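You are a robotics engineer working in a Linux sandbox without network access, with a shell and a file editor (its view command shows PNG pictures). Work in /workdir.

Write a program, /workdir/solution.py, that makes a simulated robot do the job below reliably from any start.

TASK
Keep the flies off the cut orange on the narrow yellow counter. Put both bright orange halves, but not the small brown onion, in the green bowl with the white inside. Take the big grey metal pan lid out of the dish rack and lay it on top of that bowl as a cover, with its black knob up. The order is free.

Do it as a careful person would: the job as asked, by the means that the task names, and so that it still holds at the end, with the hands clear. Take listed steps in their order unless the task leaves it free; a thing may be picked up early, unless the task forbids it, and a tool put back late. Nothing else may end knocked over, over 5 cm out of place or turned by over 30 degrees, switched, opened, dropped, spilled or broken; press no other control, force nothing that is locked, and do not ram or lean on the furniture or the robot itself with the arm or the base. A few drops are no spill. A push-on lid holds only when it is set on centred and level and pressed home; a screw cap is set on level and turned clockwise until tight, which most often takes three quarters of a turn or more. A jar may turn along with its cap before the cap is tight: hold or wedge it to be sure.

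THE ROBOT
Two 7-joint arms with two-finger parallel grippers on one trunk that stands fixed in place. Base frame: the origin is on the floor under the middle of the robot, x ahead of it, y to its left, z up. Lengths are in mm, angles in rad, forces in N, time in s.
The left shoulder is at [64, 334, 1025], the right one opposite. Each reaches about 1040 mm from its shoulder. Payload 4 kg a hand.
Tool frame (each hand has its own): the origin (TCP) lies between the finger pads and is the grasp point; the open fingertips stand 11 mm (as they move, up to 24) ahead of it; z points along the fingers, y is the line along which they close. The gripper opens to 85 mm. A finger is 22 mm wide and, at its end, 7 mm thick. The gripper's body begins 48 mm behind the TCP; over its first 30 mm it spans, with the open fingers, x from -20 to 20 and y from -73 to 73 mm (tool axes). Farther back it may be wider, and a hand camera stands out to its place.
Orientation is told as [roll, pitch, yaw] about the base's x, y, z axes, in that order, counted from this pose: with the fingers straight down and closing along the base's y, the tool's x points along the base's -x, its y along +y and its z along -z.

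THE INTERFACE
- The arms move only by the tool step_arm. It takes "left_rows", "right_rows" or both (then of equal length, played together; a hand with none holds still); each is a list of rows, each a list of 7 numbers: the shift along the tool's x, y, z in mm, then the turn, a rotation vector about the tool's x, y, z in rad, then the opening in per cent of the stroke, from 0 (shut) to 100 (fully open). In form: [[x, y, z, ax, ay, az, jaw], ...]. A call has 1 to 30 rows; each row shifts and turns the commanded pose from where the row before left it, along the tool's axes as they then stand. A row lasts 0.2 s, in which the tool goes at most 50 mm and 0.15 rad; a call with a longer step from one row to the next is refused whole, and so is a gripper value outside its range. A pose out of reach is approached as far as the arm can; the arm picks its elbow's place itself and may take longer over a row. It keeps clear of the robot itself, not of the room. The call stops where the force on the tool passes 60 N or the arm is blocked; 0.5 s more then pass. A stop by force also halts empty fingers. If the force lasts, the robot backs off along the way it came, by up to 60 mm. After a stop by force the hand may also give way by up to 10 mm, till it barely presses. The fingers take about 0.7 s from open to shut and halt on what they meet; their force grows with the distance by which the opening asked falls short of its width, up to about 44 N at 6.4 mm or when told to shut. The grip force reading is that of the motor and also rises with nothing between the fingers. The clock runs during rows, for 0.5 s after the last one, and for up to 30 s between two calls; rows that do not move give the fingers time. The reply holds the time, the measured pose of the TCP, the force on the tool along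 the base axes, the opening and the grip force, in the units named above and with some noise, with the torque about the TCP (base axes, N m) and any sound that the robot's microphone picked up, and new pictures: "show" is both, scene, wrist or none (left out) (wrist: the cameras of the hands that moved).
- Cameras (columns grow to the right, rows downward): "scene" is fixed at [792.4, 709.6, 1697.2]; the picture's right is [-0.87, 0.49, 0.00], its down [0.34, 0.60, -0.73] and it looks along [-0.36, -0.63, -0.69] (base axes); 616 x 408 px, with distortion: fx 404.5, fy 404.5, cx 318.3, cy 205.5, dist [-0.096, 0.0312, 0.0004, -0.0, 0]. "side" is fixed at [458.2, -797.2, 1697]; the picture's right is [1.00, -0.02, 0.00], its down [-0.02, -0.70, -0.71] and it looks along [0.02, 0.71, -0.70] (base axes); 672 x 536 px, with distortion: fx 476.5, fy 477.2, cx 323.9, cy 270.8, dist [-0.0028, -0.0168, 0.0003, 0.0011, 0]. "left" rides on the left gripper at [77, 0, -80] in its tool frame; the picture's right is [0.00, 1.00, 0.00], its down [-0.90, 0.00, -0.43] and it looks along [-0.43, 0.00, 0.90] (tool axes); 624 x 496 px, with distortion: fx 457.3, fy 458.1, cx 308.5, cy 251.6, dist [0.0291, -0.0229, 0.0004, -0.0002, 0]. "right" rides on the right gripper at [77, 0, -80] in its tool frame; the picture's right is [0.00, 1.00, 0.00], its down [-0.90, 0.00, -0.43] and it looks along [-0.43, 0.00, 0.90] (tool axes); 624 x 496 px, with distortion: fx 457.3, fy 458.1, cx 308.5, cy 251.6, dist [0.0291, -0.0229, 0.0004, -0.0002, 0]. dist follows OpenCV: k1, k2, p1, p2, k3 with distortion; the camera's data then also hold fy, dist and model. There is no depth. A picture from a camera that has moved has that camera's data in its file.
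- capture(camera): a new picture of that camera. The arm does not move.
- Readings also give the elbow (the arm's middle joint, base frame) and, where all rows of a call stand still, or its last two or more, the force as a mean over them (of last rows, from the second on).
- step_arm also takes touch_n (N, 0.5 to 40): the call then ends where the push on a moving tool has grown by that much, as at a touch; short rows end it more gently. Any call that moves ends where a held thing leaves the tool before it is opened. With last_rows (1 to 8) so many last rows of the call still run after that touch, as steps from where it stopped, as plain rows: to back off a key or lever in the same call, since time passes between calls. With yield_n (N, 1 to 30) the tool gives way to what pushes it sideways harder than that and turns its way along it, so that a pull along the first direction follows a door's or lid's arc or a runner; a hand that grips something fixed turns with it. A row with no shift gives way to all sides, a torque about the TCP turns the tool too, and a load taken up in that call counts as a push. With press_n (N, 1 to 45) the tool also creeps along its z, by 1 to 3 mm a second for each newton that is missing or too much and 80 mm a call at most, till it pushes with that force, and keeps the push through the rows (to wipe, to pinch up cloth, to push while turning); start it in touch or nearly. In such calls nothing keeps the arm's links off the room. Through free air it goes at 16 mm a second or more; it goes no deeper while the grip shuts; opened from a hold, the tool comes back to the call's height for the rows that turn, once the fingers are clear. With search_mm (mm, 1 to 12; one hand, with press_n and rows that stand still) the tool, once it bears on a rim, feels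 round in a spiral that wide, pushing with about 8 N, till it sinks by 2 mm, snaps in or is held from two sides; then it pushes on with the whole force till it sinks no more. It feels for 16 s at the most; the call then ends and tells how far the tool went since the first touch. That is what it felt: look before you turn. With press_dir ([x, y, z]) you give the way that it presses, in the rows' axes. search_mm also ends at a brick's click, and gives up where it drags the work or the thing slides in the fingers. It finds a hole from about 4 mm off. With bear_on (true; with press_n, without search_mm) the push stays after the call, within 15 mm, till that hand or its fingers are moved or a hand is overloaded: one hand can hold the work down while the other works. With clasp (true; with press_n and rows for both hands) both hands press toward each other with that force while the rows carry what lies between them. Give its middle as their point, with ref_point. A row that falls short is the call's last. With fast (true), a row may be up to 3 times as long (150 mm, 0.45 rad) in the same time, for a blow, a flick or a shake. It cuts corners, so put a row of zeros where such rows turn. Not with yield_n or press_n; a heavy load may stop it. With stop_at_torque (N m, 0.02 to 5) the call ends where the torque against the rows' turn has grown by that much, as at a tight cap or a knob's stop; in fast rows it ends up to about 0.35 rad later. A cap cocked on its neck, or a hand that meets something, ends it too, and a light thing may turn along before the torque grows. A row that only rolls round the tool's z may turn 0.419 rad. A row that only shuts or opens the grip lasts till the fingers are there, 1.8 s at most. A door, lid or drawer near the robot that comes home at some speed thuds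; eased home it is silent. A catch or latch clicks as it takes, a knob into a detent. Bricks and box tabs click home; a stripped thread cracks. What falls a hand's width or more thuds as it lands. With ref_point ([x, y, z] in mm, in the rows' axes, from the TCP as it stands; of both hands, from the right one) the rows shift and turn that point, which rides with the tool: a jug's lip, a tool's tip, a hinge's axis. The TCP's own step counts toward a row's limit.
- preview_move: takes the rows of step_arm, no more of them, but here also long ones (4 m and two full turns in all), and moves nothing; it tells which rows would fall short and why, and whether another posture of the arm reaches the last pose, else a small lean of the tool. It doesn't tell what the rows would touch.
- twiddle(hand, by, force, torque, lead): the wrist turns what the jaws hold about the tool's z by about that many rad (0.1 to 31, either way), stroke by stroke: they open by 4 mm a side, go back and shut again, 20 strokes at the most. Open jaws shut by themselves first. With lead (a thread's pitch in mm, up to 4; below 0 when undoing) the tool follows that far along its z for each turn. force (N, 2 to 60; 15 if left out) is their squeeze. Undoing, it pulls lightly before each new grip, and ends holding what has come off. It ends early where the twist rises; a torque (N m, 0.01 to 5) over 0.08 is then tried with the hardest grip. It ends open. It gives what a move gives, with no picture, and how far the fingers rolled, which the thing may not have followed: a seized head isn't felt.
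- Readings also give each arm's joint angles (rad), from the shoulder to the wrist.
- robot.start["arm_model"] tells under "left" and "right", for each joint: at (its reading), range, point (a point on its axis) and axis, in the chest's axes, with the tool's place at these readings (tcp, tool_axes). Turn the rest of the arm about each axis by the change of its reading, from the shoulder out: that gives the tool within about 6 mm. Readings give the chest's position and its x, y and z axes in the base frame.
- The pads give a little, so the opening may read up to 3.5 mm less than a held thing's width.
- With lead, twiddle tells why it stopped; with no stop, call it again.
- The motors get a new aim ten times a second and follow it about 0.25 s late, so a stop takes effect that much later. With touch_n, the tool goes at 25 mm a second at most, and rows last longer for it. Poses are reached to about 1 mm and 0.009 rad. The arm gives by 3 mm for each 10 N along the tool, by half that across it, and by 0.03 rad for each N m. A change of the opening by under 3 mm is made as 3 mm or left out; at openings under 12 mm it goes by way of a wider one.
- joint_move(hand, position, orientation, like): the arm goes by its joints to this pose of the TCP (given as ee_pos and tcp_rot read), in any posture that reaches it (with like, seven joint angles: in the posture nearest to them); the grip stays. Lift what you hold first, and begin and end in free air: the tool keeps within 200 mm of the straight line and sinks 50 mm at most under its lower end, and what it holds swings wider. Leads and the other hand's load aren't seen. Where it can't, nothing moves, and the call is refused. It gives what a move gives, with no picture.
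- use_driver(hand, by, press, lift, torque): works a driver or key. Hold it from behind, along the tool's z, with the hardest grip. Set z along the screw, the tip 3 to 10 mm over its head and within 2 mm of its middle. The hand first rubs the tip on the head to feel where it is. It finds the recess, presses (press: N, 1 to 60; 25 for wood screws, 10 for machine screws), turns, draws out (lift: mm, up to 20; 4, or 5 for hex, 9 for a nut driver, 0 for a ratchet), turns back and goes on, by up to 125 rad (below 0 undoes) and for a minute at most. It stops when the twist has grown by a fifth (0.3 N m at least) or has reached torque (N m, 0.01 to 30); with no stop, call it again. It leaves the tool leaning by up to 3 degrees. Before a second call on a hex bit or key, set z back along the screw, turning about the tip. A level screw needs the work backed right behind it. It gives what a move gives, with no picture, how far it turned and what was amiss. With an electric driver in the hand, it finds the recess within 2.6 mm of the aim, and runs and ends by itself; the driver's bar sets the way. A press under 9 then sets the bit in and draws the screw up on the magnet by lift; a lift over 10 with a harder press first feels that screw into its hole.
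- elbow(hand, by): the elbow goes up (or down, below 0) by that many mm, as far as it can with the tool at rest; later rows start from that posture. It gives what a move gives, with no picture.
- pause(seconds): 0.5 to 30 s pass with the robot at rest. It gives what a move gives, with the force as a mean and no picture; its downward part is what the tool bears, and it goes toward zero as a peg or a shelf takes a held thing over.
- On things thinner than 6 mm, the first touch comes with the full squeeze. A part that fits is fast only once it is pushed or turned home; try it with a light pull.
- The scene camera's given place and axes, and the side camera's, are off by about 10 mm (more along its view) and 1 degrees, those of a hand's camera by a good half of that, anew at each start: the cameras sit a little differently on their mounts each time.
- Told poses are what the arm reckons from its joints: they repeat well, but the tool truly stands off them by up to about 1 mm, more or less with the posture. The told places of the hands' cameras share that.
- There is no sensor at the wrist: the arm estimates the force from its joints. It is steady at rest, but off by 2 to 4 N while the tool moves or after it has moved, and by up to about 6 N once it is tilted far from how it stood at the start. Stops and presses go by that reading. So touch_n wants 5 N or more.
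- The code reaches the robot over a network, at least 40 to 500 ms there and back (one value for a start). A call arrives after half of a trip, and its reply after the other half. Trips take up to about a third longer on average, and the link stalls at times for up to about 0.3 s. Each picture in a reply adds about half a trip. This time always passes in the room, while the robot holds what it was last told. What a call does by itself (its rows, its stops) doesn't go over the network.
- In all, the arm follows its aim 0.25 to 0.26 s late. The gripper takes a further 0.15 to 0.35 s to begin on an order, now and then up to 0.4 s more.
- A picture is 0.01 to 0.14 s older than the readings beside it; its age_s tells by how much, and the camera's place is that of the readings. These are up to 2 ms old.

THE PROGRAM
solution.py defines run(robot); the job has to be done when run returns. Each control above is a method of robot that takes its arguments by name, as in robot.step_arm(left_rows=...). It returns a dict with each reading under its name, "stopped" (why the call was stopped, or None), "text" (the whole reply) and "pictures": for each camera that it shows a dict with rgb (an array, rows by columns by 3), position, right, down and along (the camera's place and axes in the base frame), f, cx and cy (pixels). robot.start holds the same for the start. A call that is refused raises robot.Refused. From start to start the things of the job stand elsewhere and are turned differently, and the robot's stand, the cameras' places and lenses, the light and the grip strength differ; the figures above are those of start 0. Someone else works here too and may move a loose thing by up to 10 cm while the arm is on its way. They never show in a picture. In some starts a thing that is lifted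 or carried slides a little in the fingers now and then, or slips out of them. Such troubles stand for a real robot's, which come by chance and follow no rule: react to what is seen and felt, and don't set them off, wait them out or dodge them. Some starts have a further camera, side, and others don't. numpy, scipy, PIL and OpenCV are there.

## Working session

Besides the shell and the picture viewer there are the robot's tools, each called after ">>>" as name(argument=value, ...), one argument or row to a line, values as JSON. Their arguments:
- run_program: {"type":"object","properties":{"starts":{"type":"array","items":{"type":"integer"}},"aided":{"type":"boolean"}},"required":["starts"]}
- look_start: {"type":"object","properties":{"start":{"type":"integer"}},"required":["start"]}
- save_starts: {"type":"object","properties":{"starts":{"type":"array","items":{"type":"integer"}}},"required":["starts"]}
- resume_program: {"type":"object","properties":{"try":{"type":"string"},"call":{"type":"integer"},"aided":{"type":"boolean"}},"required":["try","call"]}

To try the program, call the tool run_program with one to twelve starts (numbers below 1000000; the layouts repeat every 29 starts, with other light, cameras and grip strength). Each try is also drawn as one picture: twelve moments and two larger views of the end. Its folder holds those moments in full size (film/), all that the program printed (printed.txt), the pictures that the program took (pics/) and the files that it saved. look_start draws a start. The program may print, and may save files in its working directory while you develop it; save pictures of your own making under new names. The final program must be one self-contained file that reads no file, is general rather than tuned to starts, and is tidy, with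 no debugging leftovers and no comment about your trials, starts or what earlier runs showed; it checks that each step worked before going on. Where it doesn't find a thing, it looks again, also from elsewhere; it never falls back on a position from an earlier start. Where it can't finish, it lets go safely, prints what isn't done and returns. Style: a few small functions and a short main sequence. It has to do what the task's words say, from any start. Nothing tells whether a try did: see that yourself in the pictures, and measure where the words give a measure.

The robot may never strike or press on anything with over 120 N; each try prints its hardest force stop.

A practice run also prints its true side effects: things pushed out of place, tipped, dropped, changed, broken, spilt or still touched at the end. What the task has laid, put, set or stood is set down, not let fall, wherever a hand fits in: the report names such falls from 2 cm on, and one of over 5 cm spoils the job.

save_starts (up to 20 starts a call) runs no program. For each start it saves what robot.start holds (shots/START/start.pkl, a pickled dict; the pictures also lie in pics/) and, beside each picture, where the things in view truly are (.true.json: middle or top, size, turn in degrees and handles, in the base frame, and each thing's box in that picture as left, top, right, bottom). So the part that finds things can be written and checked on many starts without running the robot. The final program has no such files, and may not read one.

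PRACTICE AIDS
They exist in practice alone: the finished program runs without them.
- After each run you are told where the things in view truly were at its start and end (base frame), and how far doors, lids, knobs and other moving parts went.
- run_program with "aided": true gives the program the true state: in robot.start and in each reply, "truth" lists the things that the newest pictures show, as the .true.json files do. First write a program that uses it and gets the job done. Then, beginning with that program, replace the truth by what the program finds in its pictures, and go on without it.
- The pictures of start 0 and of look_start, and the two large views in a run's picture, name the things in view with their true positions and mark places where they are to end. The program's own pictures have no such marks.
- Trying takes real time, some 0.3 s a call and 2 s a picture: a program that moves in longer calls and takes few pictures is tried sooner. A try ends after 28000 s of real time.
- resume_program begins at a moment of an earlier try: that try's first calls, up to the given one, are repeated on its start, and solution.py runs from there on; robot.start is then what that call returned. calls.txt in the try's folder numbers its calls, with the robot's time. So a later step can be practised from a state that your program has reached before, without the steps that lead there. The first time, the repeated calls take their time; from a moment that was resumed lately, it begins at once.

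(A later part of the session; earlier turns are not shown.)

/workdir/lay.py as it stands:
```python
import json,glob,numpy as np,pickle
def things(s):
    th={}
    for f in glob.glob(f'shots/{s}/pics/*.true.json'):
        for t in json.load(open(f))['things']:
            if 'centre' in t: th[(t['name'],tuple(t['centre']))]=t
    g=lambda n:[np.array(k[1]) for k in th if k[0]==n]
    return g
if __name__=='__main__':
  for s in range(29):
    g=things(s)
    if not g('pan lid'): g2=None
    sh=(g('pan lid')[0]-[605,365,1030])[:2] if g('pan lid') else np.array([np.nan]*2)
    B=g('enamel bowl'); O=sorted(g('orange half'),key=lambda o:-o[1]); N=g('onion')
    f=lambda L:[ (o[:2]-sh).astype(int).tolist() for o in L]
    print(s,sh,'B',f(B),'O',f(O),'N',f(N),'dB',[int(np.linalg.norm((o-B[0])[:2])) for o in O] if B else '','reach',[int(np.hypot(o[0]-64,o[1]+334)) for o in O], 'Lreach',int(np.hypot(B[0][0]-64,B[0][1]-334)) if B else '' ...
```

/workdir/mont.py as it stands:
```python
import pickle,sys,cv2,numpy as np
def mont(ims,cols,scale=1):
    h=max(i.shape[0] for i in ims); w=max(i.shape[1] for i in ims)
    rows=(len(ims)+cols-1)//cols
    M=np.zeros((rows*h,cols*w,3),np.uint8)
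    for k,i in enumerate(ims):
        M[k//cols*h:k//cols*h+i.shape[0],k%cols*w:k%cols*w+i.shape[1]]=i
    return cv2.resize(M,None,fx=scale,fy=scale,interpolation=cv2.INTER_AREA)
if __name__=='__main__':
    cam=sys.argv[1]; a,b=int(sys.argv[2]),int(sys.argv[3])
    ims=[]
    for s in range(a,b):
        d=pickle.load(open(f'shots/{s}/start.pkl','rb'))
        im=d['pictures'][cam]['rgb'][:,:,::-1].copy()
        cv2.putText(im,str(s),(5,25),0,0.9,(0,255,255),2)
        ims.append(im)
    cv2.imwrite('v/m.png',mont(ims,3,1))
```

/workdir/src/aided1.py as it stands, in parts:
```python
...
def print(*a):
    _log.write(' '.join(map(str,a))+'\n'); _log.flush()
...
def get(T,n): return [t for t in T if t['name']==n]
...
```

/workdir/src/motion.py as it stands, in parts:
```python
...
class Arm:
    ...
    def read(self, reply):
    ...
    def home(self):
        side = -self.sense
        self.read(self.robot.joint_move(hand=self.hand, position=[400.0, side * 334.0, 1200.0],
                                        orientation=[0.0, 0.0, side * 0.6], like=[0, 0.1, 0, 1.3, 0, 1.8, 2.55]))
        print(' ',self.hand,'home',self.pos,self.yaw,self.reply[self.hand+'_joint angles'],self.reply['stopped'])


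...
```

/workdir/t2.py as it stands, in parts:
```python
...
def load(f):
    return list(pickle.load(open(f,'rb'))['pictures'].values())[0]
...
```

View /workdir/v/m.png

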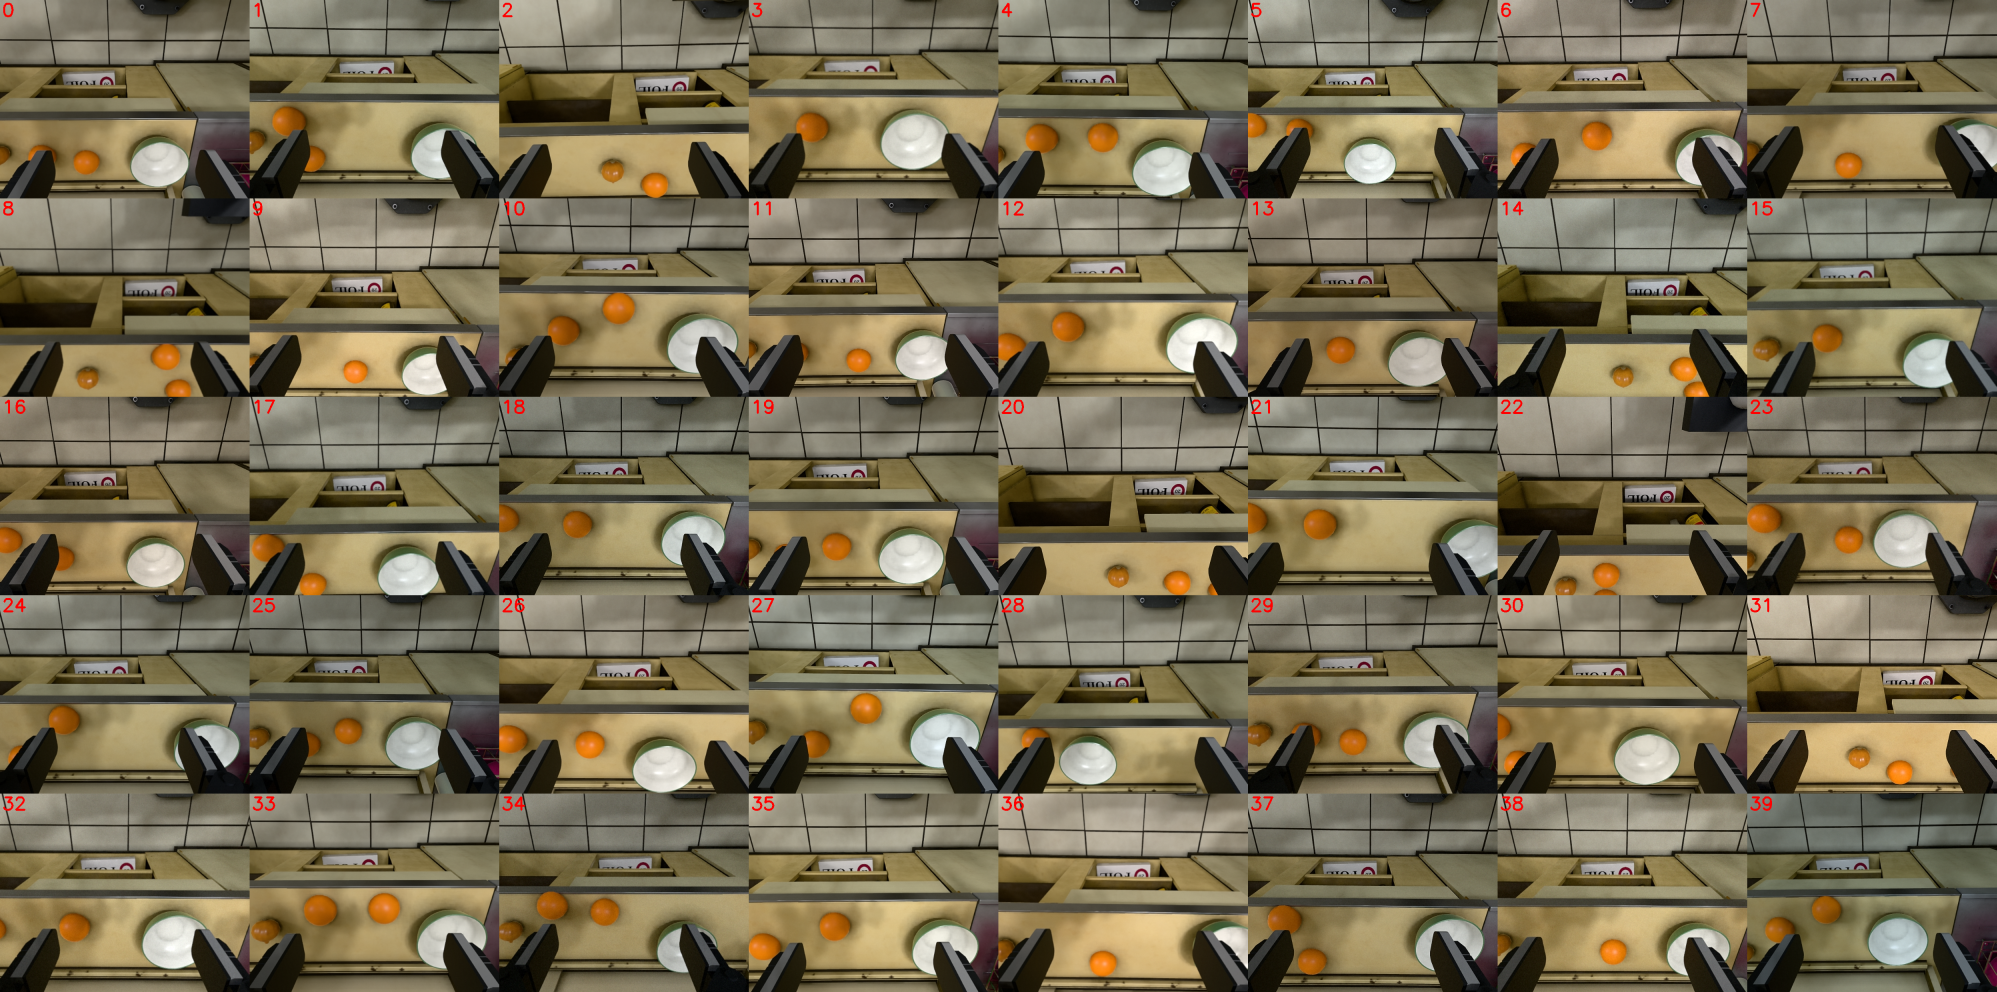

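```bash
cd /workdir; cat > src/a_head.py <<'EOF'
"""Turn both orange halves cut side up, nest them in the green bowl and cover it with the pan lid.

Two halves lying on their cut faces stand higher than the bowl's rim, so each is turned over first.
Lengths are in mm, angles in degrees, places in the base frame.
"""
from collections import namedtuple

import cv2
import numpy as np
from scipy.ndimage import gaussian_filter, map_coordinates, maximum_filter
from scipy.optimize import least_squares
from scipy.spatial.transform import Rotation

COUNTER = 895.0
RIM = COUNTER + 61.0
BOWL_R, BOWL_WHITE_R = 75.0, 71.5
HALF_R, FLESH_R = 37.0, 33.0
ONION_R, ONION_HEIGHT = 28.0, 52.0
KNOB_R, KNOB_HEIGHT = 14.0, 40.0
OPEN = 85.0
UP = np.array([0.0, 0.0, 1.0])
SHOULDER = {"left": np.array([64.0, 334.0, 1025.0]), "right": np.array([64.0, -334.0, 1025.0])}

# A half's centre is that of its cut face, and its axis points from there to the top of its dome.
Fruit = namedtuple("Fruit", "kind centre axis seen")


class Trouble(Exception):
    """A step did not work."""


def turned(pitch, yaw, roll=0.0):
    return Rotation.from_euler("xyz", [roll, pitch, yaw], degrees=True).as_matrix() @ np.diag([-1.0, 1.0, -1.0])


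def heading(degrees):
    return np.array([np.cos(np.radians(degrees)), np.sin(np.radians(degrees)), 0.0])


def bearing(vector):
    return float(np.degrees(np.arctan2(vector[1], vector[0])))


def unit(vectors):
    return vectors / np.linalg.norm(vectors, axis=-1, keepdims=True)


def at_height(point, z):
    return np.array([point[0], point[1], z])


def apart(p, q):
    return float(np.hypot(p[0] - q[0], p[1] - q[1]))


def tilt(half):
    """0 when it lies on its cut face, 180 when that face is up."""
    return float(np.degrees(np.arccos(np.clip(half.axis[2], -1, 1))))


def tip_ahead(width):
    """How far the fingertips stand ahead of the TCP at this opening."""
    return np.sqrt(57.15 ** 2 - (width / 2 - 4.9) ** 2) - 32


EOF
cat > src/b_vision.py <<'EOF'
# ---------------------------------------------------------------- seeing

class View:
    """A hand camera's picture. mount is the camera's true shift (tool axes) and roll."""

    def __init__(self, picture, tcp, tool, width, mount=np.zeros(4)):
        self.picture, self.tcp, self.tool, self.width = picture, tcp, tool, width
        self.rgb = picture["rgb"].astype(np.float32)
        self.origin = np.array(picture["position"], float) + tool @ mount[:3]
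        self.axes = (np.column_stack([picture[name] for name in ("right", "down", "along")])
                     @ Rotation.from_rotvec([0, 0, mount[3]]).as_matrix())
        self.focal = np.array([picture["f"], picture.get("fy", picture["f"])], float)
        self.middle = np.array([picture["cx"], picture["cy"]], float)
        self.dist = np.array(picture.get("dist", np.zeros(5)), float)

    def mounted(self, mount):
        return View(self.picture, self.tcp, self.tool, self.width, mount)

    def project(self, points):
        local = (points - self.origin) @ self.axes
        flat = local[..., :2] / np.maximum(local[..., 2:], 1.0)
        r2 = np.minimum((flat ** 2).sum(-1, keepdims=True), 1.2)
        k1, k2, p1, p2, k3 = self.dist
        skew = np.array([p2, p1])
        bent = flat * (1 + k1 * r2 + k2 * r2 ** 2 + k3 * r2 ** 3 + 2 * np.clip(flat, -1, 1) @ skew[:, None]) + r2 * skew
        return bent * self.focal + self.middle

    def rays(self, pixels):
        flat = ((np.reshape(pixels, (-1, 1, 2)) - self.middle) / self.focal).astype(float)
        flat = cv2.undistortPoints(flat, np.eye(3), self.dist)[:, 0]
        return unit(np.column_stack([flat, np.ones(len(flat))]) @ self.axes.T)

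    def on_level(self, pixels, z):
        rays = self.rays(pixels)
        return self.origin + rays * (z - self.origin[2]) / np.minimum(rays[:, 2:], -1e-3)

    def unhidden(self):
        """The pixels that the fingers leave free."""
        free = np.zeros(self.rgb.shape[:2], np.uint8)
        free[3:-3, 3:-3] = 1
        inner, tip = self.width / 2 - 1.5, tip_ahead(self.width) + 1.5
        corners = np.array([(x, inner + y, z) for x, y, z in (
            (12.5, 0, tip), (-12.5, 0, tip), (12.5, 10, tip), (15, 22, tip - 18), (20, 36, -48), (-20, -8, -48))])
        for side in (-1, 1):
            pixels = self.project(self.tcp + corners * [1, side, 1] @ self.tool.T)
            cv2.fillConvexPoly(free, cv2.convexHull(np.round(pixels).astype(np.int32)), 0)
        return free

    def from_above(self, z):
        """The level z as a map of 1 mm cells, rows along x: colours, where it is seen, its first corner."""
        corner = np.array([350.0, round(self.tcp[1]) - 400.0, z])
        x, y = np.mgrid[0:500, 0:800]
        pixels = self.project(corner + np.dstack([x, y, 0 * x])).astype(np.float32)
        return (cv2.remap(self.rgb, pixels, None, cv2.INTER_LINEAR),
                cv2.remap(self.unhidden(), pixels, None, cv2.INTER_NEAREST), corner)


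def finger_edges(view):
    """Pixels on the outline of the open fingers, and the outward normals there."""
    inner, tip = view.width / 2, tip_ahead(OPEN)
    points, ways = [], []
    for side in (-1, 1):
        for start, end, count in (((11, 5.5, 0), (11, 1.5, 0), 8), ((7, 0, 0), (-7, 0, 0), 10),
                                  ((-11, 0, -4), (-11, 0, -16), 10), ((11, 7, -9), (11, 7, -3), 4)):
            line = (np.linspace(start, end, count) + [0, inner, tip]) * [1, side, 1]
            points += list(view.tcp + line @ view.tool.T)
            ways += [view.tool @ unit(line[0] - line[-1]) * side] * count
    pixels = view.project(np.array(points))
    along = unit(view.project(np.array(points) + 0.1 * np.array(ways)) - pixels)
    return pixels, along[:, ::-1] * [1, -1]


def find_mount(views):
    """How the camera truly sits on the hand, from where the open fingers show in its pictures."""
    grey = np.mean([gaussian_filter(np.log(view.rgb.mean(2) + 20), 1.2) for view in views], 0)
    down, right = np.gradient(grey)

    def edge(pixels, normals):
        where = [pixels[..., 1], pixels[..., 0]]
        return (map_coordinates(right, where, order=1) * normals[..., 0]
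                + map_coordinates(down, where, order=1) * normals[..., 1])

    def misfit(mount):
        return ((finger_edges(views[0].mounted(mount))[0] - found) * normals).sum(1) * sharp

    found, normals = finger_edges(views[0])
    shifts = np.mgrid[-70:71, -70:71].reshape(2, -1).T
    for finger in np.split(np.arange(len(found)), 2):
        fit = np.clip(edge(found[finger] + shifts[:, None], normals[finger]), -0.06, 0.06).sum(1)
        found[finger] += shifts[fit.argmax()]
    sharp = 1
    mount = least_squares(misfit, np.zeros(4)).x
    for reach in (6, 3):
        pixels, normals = finger_edges(views[0].mounted(mount))
        steps = np.arange(-reach, reach + 0.1, 0.25)[:, None]
        strength = edge(pixels[:, None] + normals[:, None] * steps, normals[:, None])
        found, sharp = pixels + normals * steps[strength.argmax(1)], strength.max(1) > 0.02
        mount = least_squares(misfit, mount, loss="soft_l1", f_scale=0.5).x
    return mount


def find_counter(view, bowl):
    """The x of the yellow top's front edge and of the dark rail at its back."""
    colours, seen, corner = view.from_above(COUNTER)
    seen[:, max(int(bowl[1] - corner[1]), 0):] = 0
    rows = np.array([np.median(row[ok > 0], 0) if ok.sum() > 60 else [1, 1, 1] for row, ok in zip(colours, seen)])
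    yellow = rows[:, 1] - rows[:, 2]
    start = int(bowl[0] - corner[0])
    bare = np.flatnonzero(yellow < 0.45 * np.median(yellow[start - 40:start + 40]))
    return corner[0] + bare[bare < start].max(initial=0), corner[0] + bare[bare > start].min(initial=499)


def find_bowl(view):
    """The middle of the circle where the white inside meets the green rim, or None."""
    colours, seen, corner = view.from_above(RIM)
    red, green, blue = cv2.GaussianBlur(colours, (0, 0), 0.8).transpose(2, 0, 1) + 15
    seen = cv2.erode(seen, np.ones((7, 7), np.uint8))
    greenish = cv2.dilate(np.clip(np.log(green / np.maximum(red, blue)) / 0.12, 0, 1), np.ones((5, 5), np.uint8))
    slope = np.dstack(np.gradient(np.log(red)))
    slope *= (greenish * seen / np.maximum(np.linalg.norm(slope, axis=2), 0.08))[..., None]
    cells = np.dstack(np.mgrid[-78:79, -78:79]).astype(np.float32)
    radius = np.linalg.norm(cells, axis=2)
    ring = np.exp(-((radius - BOWL_WHITE_R) / 2) ** 2) / np.maximum(radius, 1)
    votes = sum(cv2.filter2D(slope[..., k], -1, -ring * cells[..., k], borderType=cv2.BORDER_CONSTANT) for k in (0, 1))
    middle = np.array(np.unravel_index(votes.argmax(), votes.shape), float)
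    spokes = np.array([heading(angle)[:2] for angle in range(0, 360, 3)])
    radii = BOWL_WHITE_R + np.arange(-5, 5.1, 0.25)
    cells = (middle + spokes[:, None] * radii[:, None]).transpose(2, 0, 1)
    drop = -np.gradient(map_coordinates(red, cells, order=1, mode="nearest"), 0.25, axis=1)
    on_rim = -sum(map_coordinates(slope[..., k], cells, order=1) * spokes[:, k:k + 1] for k in (0, 1)).min(1) > 0.7
    print('      bowl',on_rim.sum(),middle+corner[:2]) if DEBUG else 0
    if on_rim.sum() < 30:
        return None
    rim = (middle + spokes * radii[drop.argmax(1), None])[on_rim]
    fit = least_squares(lambda c: np.linalg.norm(rim - c, axis=1) - BOWL_WHITE_R, middle, loss="cauchy")
    print('        ',np.median(fit.fun).round(2),np.median(np.abs(fit.fun)).round(2)) if DEBUG else 0
    if (np.abs(fit.fun) < 2).sum() < 30:
        return None
    return corner + np.append(fit.x, 0)


def filled(mask, least):
    mask = cv2.morphologyEx(mask.astype(np.uint8), cv2.MORPH_OPEN, np.ones((3, 3), np.uint8))
    outlines = cv2.findContours(mask, cv2.RETR_EXTERNAL, cv2.CHAIN_APPROX_NONE)[0]
    return cv2.drawContours(0 * mask, [o for o in outlines if cv2.contourArea(o) > least], -1, 1, -1)


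def tangents(view, mask):
    """The rays along a mask's outline, and the outward normals of the planes that touch it there."""
    down, right = np.gradient(cv2.GaussianBlur(mask.astype(np.float32), (0, 0), 2.5))
    border = mask - cv2.erode(mask, cv2.getStructuringElement(cv2.MORPH_CROSS, (3, 3)))
    v, u = np.nonzero(border * view.unhidden() * (np.hypot(down, right) > 0.08))
    if not len(u):
        return np.zeros((0, 3)), np.zeros((0, 3))
    outward = -unit(np.column_stack([right[v, u], down[v, u]]))
    pixels = np.column_stack([u, v]) + 0.5 * outward
    rays = view.rays(pixels)
    return rays, unit(np.cross(view.rays(pixels + outward[:, ::-1] * [-1, 1]), rays))


def extent(normals, axis, radius, dome=True):
    """How far a half ball, or only its flat face, reaches from its centre along these directions."""
    lean = normals @ axis
    return radius * np.sqrt(1.000001 - (np.minimum(lean, 0) if dome else lean) ** 2)


def fit_fruit(view, pixel, peel, flesh, in_bowl):
    """The onion or the posed half that best explains the outlines around this pixel."""
    start = view.on_level(pixel, COUNTER + 25)[0]
    scale = view.focal[0] / np.linalg.norm(start - view.origin)

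    def near(rays, normals):
        offset = start - view.origin
        aside = np.linalg.norm(np.cross(rays, offset), axis=1)
        keep = (aside < 1.7 * HALF_R) & (normals @ offset < -0.5 * aside)
        return normals[keep]

    def pose(kind, x):
        if kind == "onion":
            return at_height(x, COUNTER + ONION_HEIGHT / 2), UP
        if kind == "dome up":
            return at_height(x, COUNTER + 1), UP
        axis = Rotation.from_rotvec([x[2], x[3], 0]).apply(-UP)
        return at_height(x, COUNTER + x[4]), axis

    def misfit(x, kind):
        centre, axis = pose(kind, x)
        reach = ONION_R if kind == "onion" else extent(outer, axis, HALF_R)
        gaps = [outer @ (centre - view.origin) + reach]
        if kind == "free":
            gaps.append(inner @ (centre - view.origin) + extent(inner, axis, FLESH_R, dome=False))
            gaps.append([(x[4] - 46) / 10] if in_bowl else np.full(50, x[4] - extent(-UP, axis, HALF_R)))
        else:
            gaps.append(np.full(len(inner), 2.0))
        return np.concatenate(gaps)

    outer, inner = near(*peel), near(*flesh)
    if len(outer) < 60 * scale:
        return None
    leans = [(0, 0)] + [heading(angle)[:2] * lean for angle in range(0, 360, 90) for lean in (0.5, 1.3)]
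    guesses = [("onion", start[:2]), ("dome up", start[:2])] + [("free", [*start[:2], *lean, 40]) for lean in leans]
    fits = [(least_squares(misfit, x, args=(kind,), loss="cauchy", f_scale=0.8, max_nfev=40), kind) for kind, x in guesses]
    print('      fruit',np.round(start),len(outer),len(inner),[(k[0],round(f.cost/len(outer),2)) for f,k in fits[:2]],round(min(f.cost for f,k in fits[2:])/len(outer),2)) if DEBUG else 0
    fit, kind = min(fits, key=lambda pair: pair[0].cost + (0.12 * len(outer) if pair[1] == "free" else 0))
    centre, axis = pose(kind, fit.x)
    seen = (np.abs(fit.fun[:len(outer)]) < 2).sum() / (5.6 * scale * (ONION_R if kind == "onion" else HALF_R))
    return Fruit("onion" if kind == "onion" else "half", centre, axis, seen)


def find_fruit(view, bowl, edges):
    """The onion and the orange halves on the counter or in the bowl, as far as this view shows them."""
    red, green, blue = cv2.GaussianBlur(view.rgb, (0, 0), 0.8).transpose(2, 0, 1)
    hue = (green - blue) / np.maximum(red - blue, 1)
    rich = (blue < 0.3 * red) & (red > 35)
    body = filled(rich & (hue < 0.66) | rich & (blue < 0.17 * red) & (hue < 0.82), 300)
    if not body.any():
        return []
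    peel_hue = np.percentile(hue[rich & (body > 0)], 5)
    cut = filled((cv2.erode(body, np.ones((3, 3), np.uint8)) > 0) & (hue > peel_hue + 0.13) & (blue < 0.25 * red), 200)
    peel, flesh = tangents(view, body), tangents(view, cut)
    found = []
    depth = cv2.distanceTransform(body, cv2.DIST_L2, 5)
    while depth.max() > 10:
        v, u = np.unravel_index(depth.argmax(), depth.shape)
        cv2.circle(depth, (int(u), int(v)), int(1.6 * depth.max()), 0, -1)
        spot = view.on_level((u, v), COUNTER + 30)[0]
        if edges[0] - 10 < spot[0] < edges[1] + 10:
            fruit = fit_fruit(view, (u, v), peel, flesh, bowl is not None and apart(spot, bowl) < BOWL_R)
            if fruit and fruit.seen > 0.35:
                found = merged(found, [fruit], 20)
    return found


def merged(known, new, within):
    """Both lists as one; of two sightings of the same thing the fuller one is kept."""
    kept = []
    for fruit in sorted(known + new, key=lambda f: -f.seen):
        if all(apart(fruit.centre, other.centre) > within for other in kept):
            kept.append(fruit)
    return kept


EOF
cat > tv.py <<'EOF'
import pickle,sys,time,glob
DEBUG=0
exec(open('src/a_head.py').read()+open('src/b_vision.py').read())
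from lay import things
def startview(s,h='right'):
    d=pickle.load(open(f'shots/{s}/start.pkl','rb')); r,p,y=np.degrees(d[h+'_tcp_rot'])
    return View(d['pictures'][h],np.array(d[h+'_ee_pos']),turned(p,y,r),d[h+'_width'])
def runview(f):
    d=pickle.load(open(f,'rb')); return View(list(d['pictures'].values())[0],d['tcp'],d['rot'],d['width']),d.get('truth',[])
if __name__=='__main__':
  EB=[];EO=[];MM=[]
  for s in range(40):
    g=things(s); v=startview(s); t0=time.time(); m=find_mount([v]); v=v.mounted(m); MM.append(m)
    b=find_bowl(v); B=g('enamel bowl'); sh=g('pan lid')[0][0]-605
    e=find_counter(v,b) if b is not None else (455+sh,690+sh)
    out=[]
    for f in find_fruit(v,b,e):
        T=[(n,o) for n in('orange half','onion') for o in g(n)]; n,o=min(T,key=lambda t:apart(t[1],f.centre))
        ok=(n=='onion')==(f.kind=='onion') and tilt(f)<20
        out.append(f"{f.kind[0]}{'' if ok else '!!!t%d'%tilt(f)} {np.round((f.centre-o)[:2],1)} {f.seen:.2f}")
        if ok and f.seen>.8 and n!='onion': EO.append((f.centre-o)[:2])
    if b is not None: EB.append((b-B[0])[:2])
    print(s,'B',None if b is None else np.round((b-B[0])[:2],1),np.array(e)-sh,*out,round(time.time()-t0,1))
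  print(np.mean(EB,0),np.std(EB,0),np.mean(EO,0),np.std(EO,0),np.mean(MM,0),np.std(MM,0))
EOF
python3 tv.py
```

```text
0 B [-2.5 -4.4] [462. 681.] h [-1.1 -4.4] 1.03 0.5
1 B [-10.7  -3.9] [457. 672.] h [-5.7 -1. ] 0.62 h!!!t94 [-39.2  10. ] 0.52 h [-7.6 -0.3] 0.40 0.6
2 B None [455. 690.] o [-10.1  -1.6] 0.87 h [-0.8 -2.3] 0.82 0.4
3 B [-6.3 -3.1] [457. 675.] h [-7. -1.] 0.80 0.4
4 B [-2.7 -0.7] [461. 681.] h [-1.9 -0.2] 0.96 h [-2.1  1. ] 0.85 0.5
5 B [ -4. -20.] [446. 631.] h!!!t155 [-47.9  29.5] 0.65 h [-22.3  -0.2] 0.51 0.5
6 B [ 0.2 -0.3] [464. 685.] h [0.7 0.5] 0.97 0.4
7 B None [455. 690.] h [-3.4 -1.9] 1.01 0.4
8 B None [455. 690.] h [ 1.8 -2.6] 1.01 o [-15.5  -1.8] 0.85 h [ 1.  -5.1] 0.71 0.6
9 B [-2.6  4.8] [463. 683.] h [0.4 6.7] 1.02 0.4
10 B [-2.9 -0.3] [461. 679.] h [-1.4  1.3] 0.93 h [-3.4  3.5] 0.87 0.6
11 B [-4.4 -3.9] [461. 679.] h [-2.3 -3.7] 1.00 0.4
12 B [-4.8 -0.3] [459. 677.] h [-4.9  2.4] 0.98 0.5
13 B [-1.8 -1.3] [461. 681.] h [-1.5 -0.6] 1.00 0.4
14 B None [455. 690.] o [-20.6   0.1] 0.71 h [-8.8 -1.4] 0.64 0.4
15 B [-0.9 -2.4] [460. 682.] h [-2.4 -0.1] 0.89 o [-5.4  3. ] 0.55 0.5
16 B [ 2.5 -3.8] [462. 685.] h [-1.6 -2.7] 0.53 h [-6.4 -1.6] 0.35 0.4
17 B [ 0.9 -3.7] [466. 690.] h [ 2.2 -5. ] 0.60 h [ 5.3 -5.2] 0.47 0.4
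18 B [-4.2 -1.6] [460. 678.] h [-3.1  0.3] 0.99 h [-3.3  2.7] 0.67 0.5
19 B [-2.5 -0.7] [458. 677.] h [-4.8  0.5] 1.00 0.4
20 B None [455. 690.] h [-2.8 -0.9] 0.94 o!!!t0 [ -48.1 -168.7] 0.87 0.4
21 B None [455. 690.] h [-3.7 -4.9] 1.02 h [-2.7 -4.4] 0.61 0.5
22 B None [455. 690.] h [2.2 1. ] 1.04 0.6
23 B [-0.5 -2.4] [463. 684.] h [ 0.7 -2.5] 0.97 h [ 0.1 -1.6] 0.92 0.5
24 B None [455. 690.] h [-6.8  1.4] 0.75 0.3
25 B [-3.4 -1.3] [458. 675.] h [-5.8  0.2] 0.97 h [-8.4  2.9] 0.40 o!!!t0 [ -43.1 -111.3] 0.36 0.7
26 B [-12.    0.8] [455. 669.] h [-9.5  3.3] 0.97 h [-8.8  7.9] 0.52 0.5
27 B [-3.3 -2.5] [461. 679.] h [-2.1 -1.1] 0.93 h [-3.7  0.2] 0.64 h!!!t127 [-1.6  0.9] 0.43 0.7
28 B [-7.1  0.5] [300. 714.] h [-7.9  2.1] 0.44 0.5
29 B [-8.6  1.8] [461. 675.] h [-4.9  4.1] 0.96 o [-2.1 10.6] 0.39 0.6
30 B [ 0.1 -0.6] [464. 686.] h [1.3 0.9] 0.47 0.4
31 B None [455. 690.] h [ 3.7 -2.7] 1.00 o [-5.7 -2.1] 0.81 0.5
32 B [-6.4 -0.3] [458. 674.] h [-6.9  2.4] 1.00 0.4
33 B [-3.1 -2.2] [463. 683.] h [ 0.6 -1.3] 1.02 h [ 0.  -1.8] 0.94 h!!!t172 [4.7 7.3] 0.52 0.7
34 B [ 0.2 -2.6] [464. 682.] h [ 0.2 -1.5] 0.94 h [-1.6  0.8] 0.88 h!!!t139 [  70.3 -106.7] 0.37 0.8
35 B [-5.5 -3.1] [459. 678.] h [-3.4 -1.8] 0.96 h [-3.8 -1.2] 0.54 0.5
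36 B None [455. 690.] h [-7.5 -2.4] 0.95 0.4
37 B [-4.  -2.3] [465. 682.] h [0.9 0.1] 1.08 h [ 2.2 -0.6] 0.71 0.5
38 B [-3.3 -5.2] [460. 680.] h [-2.4 -3.7] 0.98 0.4
39 B [-9.2  3.6] [464. 678.] h [-1.1  2. ] 0.99 h [1.9 4.4] 0.64 0.5
[-3.75647155 -2.04991661] [3.33406375 3.99893595] [-2.1782202  -0.34938438] [2.85412249 2.45496829] [ 0.475309   -0.09798888  2.34110085  0.00470462] [4.54690896 3.18726823 6.80594057 0.02128265]
```

```bash
cd /workdir; cat > t3.py <<'EOF'
from tv import *
from mont import mont
ims=[]
for s in (5,26,1,6):
    v=startview(s); m=find_mount([v]); v=v.mounted(m); print(s,np.round(m[:3],1),np.degrees(m[3]).round(2))
    uv,n=finger_edges(v); im=cv2.resize((255*(v.rgb[:,:,::-1]/255)**.6).astype(np.uint8),None,fx=3,fy=3,interpolation=cv2.INTER_CUBIC)
    for u in uv: cv2.circle(im,tuple(np.round(u*3+1).astype(int)),2,(0,0,255),-1)
    ims.append(im[960:1440])
cv2.imwrite('v/m.png',np.vstack(ims))
EOF
python3 t3.py
```

```text
5 [-14.   -5.4   7. ] 6.74
26 [-0.7 -5.5  9.9] -0.36
1 [-3.5 -2.8 -1.6] -0.72
6 [ 0.2 -1.4  2.6] 0.48
```

View /workdir/v/m.png

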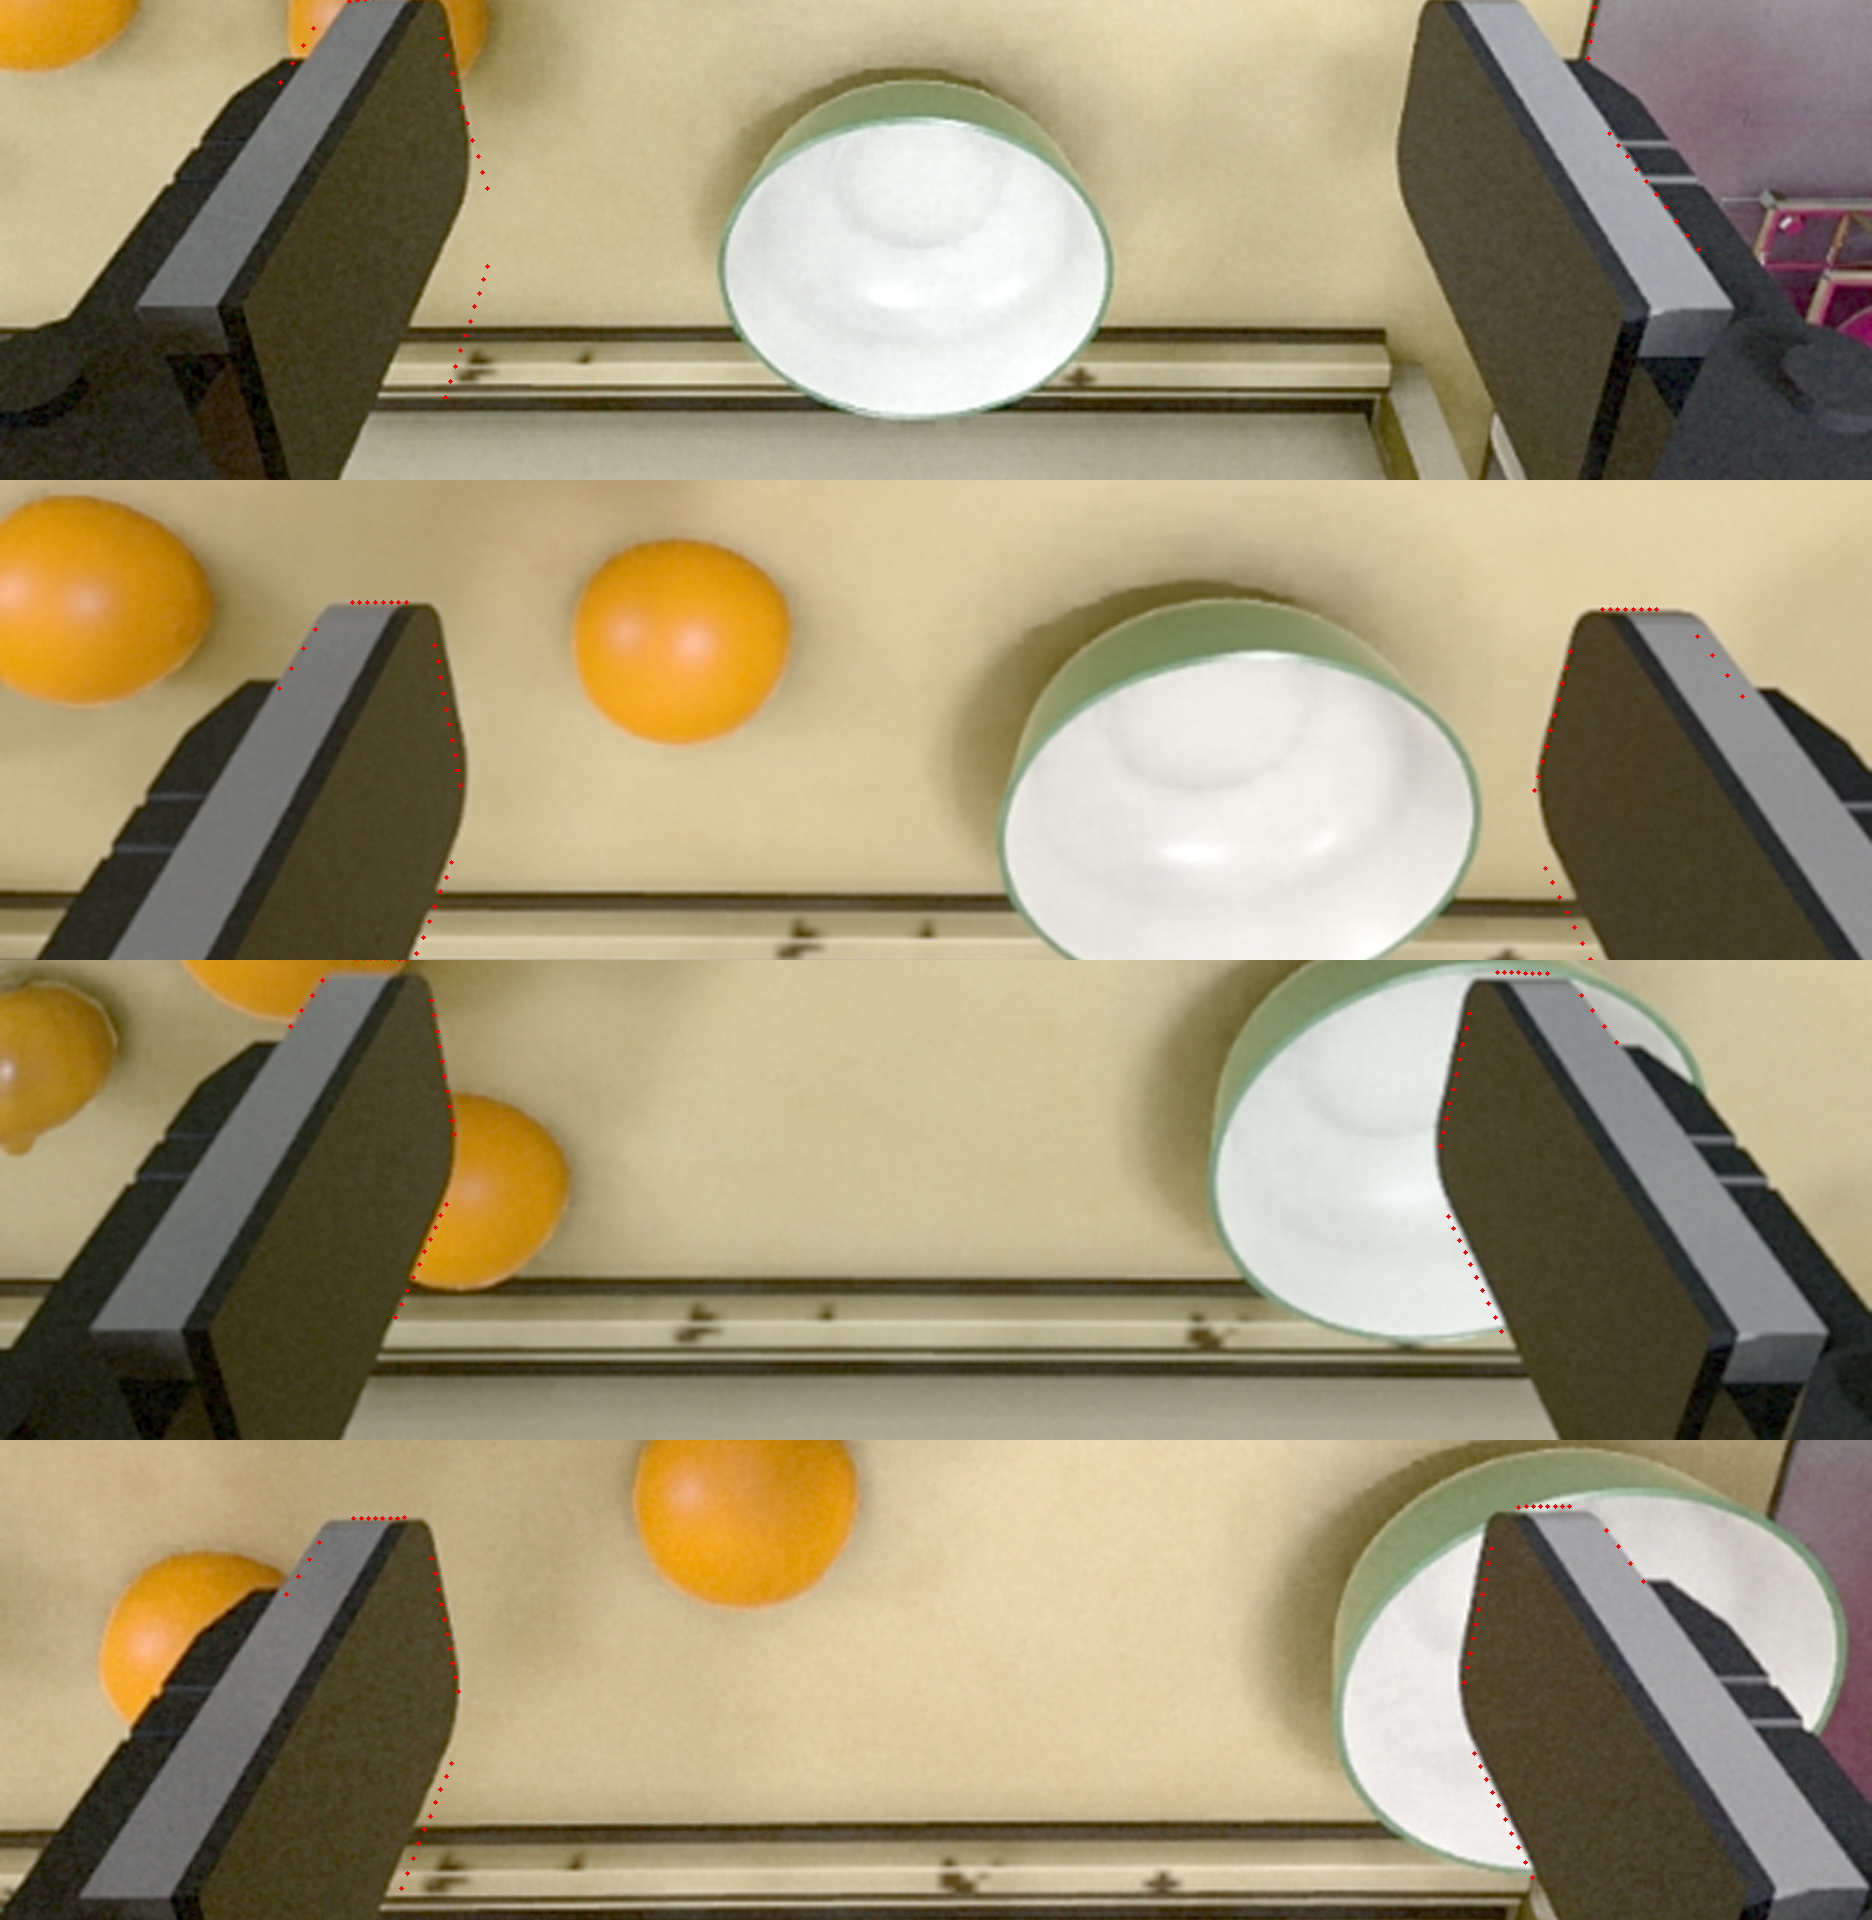

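```bash
cd /workdir; cat > t4.py <<'EOF'
from tv import *
import tv
def edges(view,p):
    tip,xn,xf,dy,th,sl,tp=p
    inner=view.width/2+dy; points,ways=[],[]
    for side in (-1,1):
        for start,end,count in (((xn,5.5,tp),(xn,1.5,tp),8),((7,0,0),(-6,0,0),10),((xf,0,-5),(xf+sl,0,-20),10),((xn,th,-8),(xn,th,-3),4)):
            line=(np.linspace(start,end,count)+[0,inner,tip])*[1,side,1]
            points+=list(view.tcp+line@view.tool.T); ways+=[view.tool@unit(line[0]-line[-1])*side]*count
    px=view.project(np.array(points)); al=unit(view.project(np.array(points)+.1*np.array(ways))-px)
    return px,al[:,::-1]*[1,-1]
p0=np.array([tip_ahead(85),11,-11,0,7,0,0]); print(p0)
V=[];M=[]
for s in range(40):
    for h in('left','right'):
        v=startview(s,h); m=find_mount([v])
        if abs(m[3])<.06: V.append(v); M.append(m)
p=p0.copy()
for it in range(3):
    D=[]
    for v,m in zip(V,M):
        g=gaussian_filter(v.rgb.mean(2),1.0); dn,rt=np.gradient(g); L=np.log(g+20)
        px,n=edges(v.mounted(m),p); st=np.arange(-4,4.1,.25)[:,None]; q=px[:,None]+n[:,None]*st; w=[q[...,1],q[...,0]]
        e=map_coordinates(rt,w,order=1)*n[:,:1]+map_coordinates(dn,w,order=1)*n[:,1:]
        D.append((px+n*st[e.argmax(1)],n,e.max(1)>6))
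    def res(m,p,v,d): return ((edges(v.mounted(m),p)[0]-d[0])*d[1]).sum(1)*d[2]
    # linearise and solve
    rows=[];rhs=[];N=len(V)
    for i,(v,m,d) in enumerate(zip(V,M,D)):
        r=res(m,p,v,d); J=np.zeros((len(r),7+4*N))
        for k in range(7): J[:,k]=(res(m,p+np.eye(7)[k]*1e-3,v,d)-r)/1e-3
        for k in range(4): J[:,7+4*i+k]=(res(m+np.eye(4)[k]*1e-4,p,v,d)-r)/1e-4
        w=1/np.sqrt(1+(r/.8)**2)*.3; rows.append(J*w[:,None]); rhs.append(-r*w)
        P=np.zeros((4,7+4*N)); sg=np.array([4,3,7,.015]); P[:,7+4*i:11+4*i]=np.diag(1/sg); rows.append(P); rhs.append(-m/sg)
    sg=np.array([3,.3,3,.5,2,2,1]); P=np.zeros((7,7+4*N)); P[:,:7]=np.diag(1/sg); rows.append(P); rhs.append((p0-p)/sg)
    x=np.linalg.lstsq(np.vstack(rows),np.concatenate(rhs),rcond=None)[0]; p=p+x[:7]; M=list(np.array(M)+x[7:].reshape(-1,4))
    RS=np.array([np.where(d[2],res(m,p,v,d),np.nan) for v,m,d in zip(V,M,D)])
    print(np.round(p,2),np.mean(M,0).round(2),np.std(M,0).round(3),np.nanmedian(np.abs(RS)).round(2))
print(np.round(np.nanmedian(RS,0),1).reshape(2,-1))
EOF
python3 t4.py
```

```text
[ 11.03908108  11.         -11.           0.           7.
   0.           0.        ]
[ 8.14 11.09 -9.55 -0.68  7.41 -0.06 -0.31] [-0.24  0.48  0.2   0.  ] [3.939 3.156 6.246 0.009] 0.65
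[ 8.12 11.06 -9.07 -0.75  7.59 -0.08 -0.58] [-0.19  0.41  0.2   0.  ] [3.937 3.159 6.182 0.008] 0.47
[ 8.09 11.05 -8.85 -0.78  7.66 -0.06 -0.8 ] [-0.16  0.37  0.21  0.  ] [3.949 3.161 6.101 0.007] 0.32
[[ 0.   0.1  0.1  0.1  0.5  0.7  0.3  0.2 -0.2 -0.2 -0.3 -0.2 -0.2 -0.2
  -0.2 -0.1 -0.   0.7  0.2  0.1  0.2  0.1  0.   0.1  0.1  0.1  0.2  0.1
  -0.   0.1  0.  -0.1]
 [-0.2 -0.2 -0.2 -0.2  0.7  0.9  0.3  0.3 -0.1 -0.1 -0.1 -0.  -0.  -0.1
  -0.1 -0.2 -0.   0.6  0.1 -0.   0.   0.   0.  -0.   0.1  0.1  0.1 -0.
  -0.2 -0.1 -0.1 -0. ]]
```

```bash
cd /workdir; python3 - <<'EOF'
s=open('src/b_vision.py').read()
s=s.replace('''    inner, tip = view.width / 2, tip_ahead(OPEN)
    points, ways = [], []
    for side in (-1, 1):
        for start, end, count in (((11, 5.5, 0), (11, 1.5, 0), 8), ((7, 0, 0), (-7, 0, 0), 10),
                                  ((-11, 0, -4), (-11, 0, -16), 10), ((11, 7, -9), (11, 7, -3), 4)):
            line = (np.linspace(start, end, count) + [0, inner, tip]) * [1, side, 1]
''','''    points, ways = [], []
    for side in (-1, 1):
        for start, end, count in (((11, 5, 7.3), (11, 0.5, 7.3), 10), ((7, -0.8, 8.1), (-5, -0.8, 8.1), 10),
                                  ((-8.8, -0.8, 3), (-8.8, -0.8, -14), 12), ((11, 6.9, 0), (11, 6.9, 5), 4)):
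            line = (np.linspace(start, end, count) + [0, view.width / 2, 0]) * [1, side, 1]
''')
a=s.index('def find_mount'); b=s.index('def find_counter')
s=s[:a]+'''def find_mount(views):
    """How the camera truly sits on the hand, from where the open fingers show in its pictures."""
    grey = gaussian_filter(np.max([view.rgb.mean(2) for view in views], 0), 1.0)

    def contrast(pixels, normals, image):
        outside, inside = (map_coordinates(image, np.moveaxis(pixels + k * normals, -1, 0)[::-1], order=1, mode="nearest")
                           for k in (0.5, -0.5))
        return outside - inside

    def misfit(mount):
        return ((finger_edges(views[0].mounted(mount))[0] - found) * normals).sum(1) * sharp

    found, normals = finger_edges(views[0])
    shifts = np.mgrid[-70:71, -70:71].reshape(2, -1).T
    fingers = np.split(np.arange(len(found)), 2)
    fits = [np.clip(contrast(found[finger] + shifts[:, None], 4 * normals[finger], np.log(grey + 20)), -0.4, 0.4)
            .sum(1).reshape(141, 141) for finger in fingers]
    for finger, fit, other in zip(fingers, fits, fits[::-1]):
        found[finger] += shifts[(fit + maximum_filter(other.max(0), 25)).argmax()]
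    sharp = 1
    mount = least_squares(misfit, np.zeros(4)).x
    for reach in (5, 3):
        pixels, normals = finger_edges(views[0].mounted(mount))
        steps = np.arange(-reach, reach + 0.1, 0.25)[:, None]
        strength = contrast(pixels[:, None] + normals[:, None] * steps, normals[:, None], grey)
        found, sharp = pixels + normals * steps[strength.argmax(1)], strength.max(1) > 4
        mount = least_squares(misfit, mount, loss="cauchy", f_scale=0.7).x
    print('      mount',np.round(mount[:3],1),np.degrees(mount[3]).round(2),sharp.sum(),(np.abs(misfit(mount))[sharp]<1).sum()) if DEBUG else 0
    return mount


'''+s[b:]
open('src/b_vision.py','w').write(s)
EOF
python3 tv.py | cut -c1-150
```

```text
0 B [-2.1 -4.4] [461. 681.] h [-1.5 -5.1] 1.02 0.6
1 B [-6.8 -4. ] [458. 673.] h [-6.8 -1.8] 0.60 h!!!t93 [-39.9   9.1] 0.50 h [-7.6 -1.8] 0.39 0.6
2 B None [455. 690.] o [-6.1 -2.1] 0.91 h [ 2.8 -1.7] 0.81 0.5
3 B [-3.8 -2.9] [459. 678.] h [-5.1 -1.2] 0.82 0.5
4 B [ 1. -1.] [464. 685.] h [ 0.9 -0.5] 0.97 h [0.5 0.2] 0.78 0.5
5 B [1.7 1.7] [465. 686.] h [2.7 2.4] 0.58 h [0.6 2.8] 0.43 0.6
6 B [3.4 1. ] [466. 688.] h [3.  0.5] 0.97 0.5
7 B None [455. 690.] h [-1.  -0.6] 1.01 0.4
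8 B None [455. 690.] h [-1.7 -1.2] 1.00 o [-14.3   0.4] 0.86 h [-3.6 -2. ] 0.60 0.6
9 B [0.7 5.3] [465. 687.] h [3.6 6.1] 1.02 0.5
10 B [-1.1  0.7] [463. 682.] h [0.6 1.2] 0.93 h [-0.6  3.2] 0.73 0.5
11 B [-0.6 -4.2] [463. 682.] h [ 0.5 -4.7] 1.00 0.4
12 B [-2.6  1. ] [461. 680.] h [-3.5  2.5] 1.00 0.5
13 B [ 0.9 -0.5] [464. 685.] h [ 1.4 -0.5] 1.00 0.4
14 B None [455. 690.] o [-19.9  -0.4] 0.72 h [-7.6 -1.4] 0.63 0.4
15 B [ 1.4 -1. ] [464. 686.] h [0.8 0.1] 0.82 h!!!t165 [4.5 5.5] 0.49 0.5
16 B [ 2.5 -1.1] [466. 689.] o!!!t0 [-12.9  13.3] 0.64 0.5
17 B [ 4.3 -3.5] [469. 694.] h [ 4.5 -6.7] 0.54 h [ 8.7 -6.2] 0.47 0.5
18 B [-1.9 -0.7] [462. 681.] h [-0.7 -0.2] 1.00 h [-0.9  1.3] 0.67 0.5
19 B [-2.   1.1] [462. 681.] h [-1.1  1.3] 1.00 0.4
20 B None [455. 690.] h [ 1.2 -0.7] 0.95 o!!!t0 [ -44.4 -169.2] 0.92 0.5
21 B None [455. 690.] h [-1.4 -5.4] 1.02 h [ 2.4 -6.5] 0.62 0.5
22 B None [455. 690.] h [ 2.4 -1.5] 1.04 0.5
23 B [ 1.6 -2.2] [465. 688.] h [-0.5 -0.8] 1.03 h [ 2.4 -2.9] 0.98 0.5
24 B None [455. 690.] h [-0.3  2.3] 0.61 0.4
25 B [-3.5  0. ] [461. 678.] h [-3.2  0.6] 0.98 h [-3.6  3.3] 0.38 0.5
26 B [-8.   1.2] [457. 673.] h [-6.5  2.5] 0.98 h [-6.2  5.7] 0.42 0.5
27 B [-0.9 -1.9] [463. 682.] h [ 0.  -1.4] 0.94 h [-0.9 -0.6] 0.60 h!!!t127 [ 1. -1.] 0.44 0.7
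28 B [-3.8  0.6] [300. 719.] 0.4
29 B [-6.6  2.5] [463. 678.] h [-2.5  4.2] 0.97 0.6
30 B [ 2.6 -0. ] [467. 690.] h [ 4.8 -0.4] 0.48 0.4
31 B None [455. 690.] h [ 5.4 -0.9] 1.01 o [-2.8 -1.5] 0.84 0.4
32 B [-4.3  0.2] [460. 678.] h [-4.   2.8] 0.81 0.4
33 B [ 1.  -2.3] [464. 685.] h [-0.9 -0. ] 1.01 h [ 2.1 -1.7] 0.94 h!!!t172 [3.1 6.1] 0.51 0.6
34 B [-0.8 -2.2] [463. 682.] h [ 0.  -1.6] 0.95 h!!!t169 [-13.1  10.1] 0.81 h!!!t133 [  71.4 -107.5] 0.38 0.7
35 B [-2.1 -2.9] [462. 681.] h [-1.1 -2.7] 0.91 h [-2.1 -2.8] 0.48 0.5
36 B None [455. 690.] h [-4.5 -0.6] 0.96 0.4
37 B [ 0.4 -2. ] [465. 685.] h!!!t84 [-35.8  11. ] 0.84 h [ 0.6 -1.4] 0.69 0.5
38 B [-0.9 -3.9] [463. 683.] h [ 0.7 -3.6] 0.99 0.4
39 B [-3.6  1.5] [460. 678.] h [-2.1  1.5] 0.99 h [-3.4  3.2] 0.60 0.5
[-1.12723462 -0.79054874] [2.99927681 2.24210024] [-0.40460559 -0.49087589] [2.60698242 2.45247819] [ 3.80382300e-01 -3.47660217e-02 -4.69131886e-02  
```

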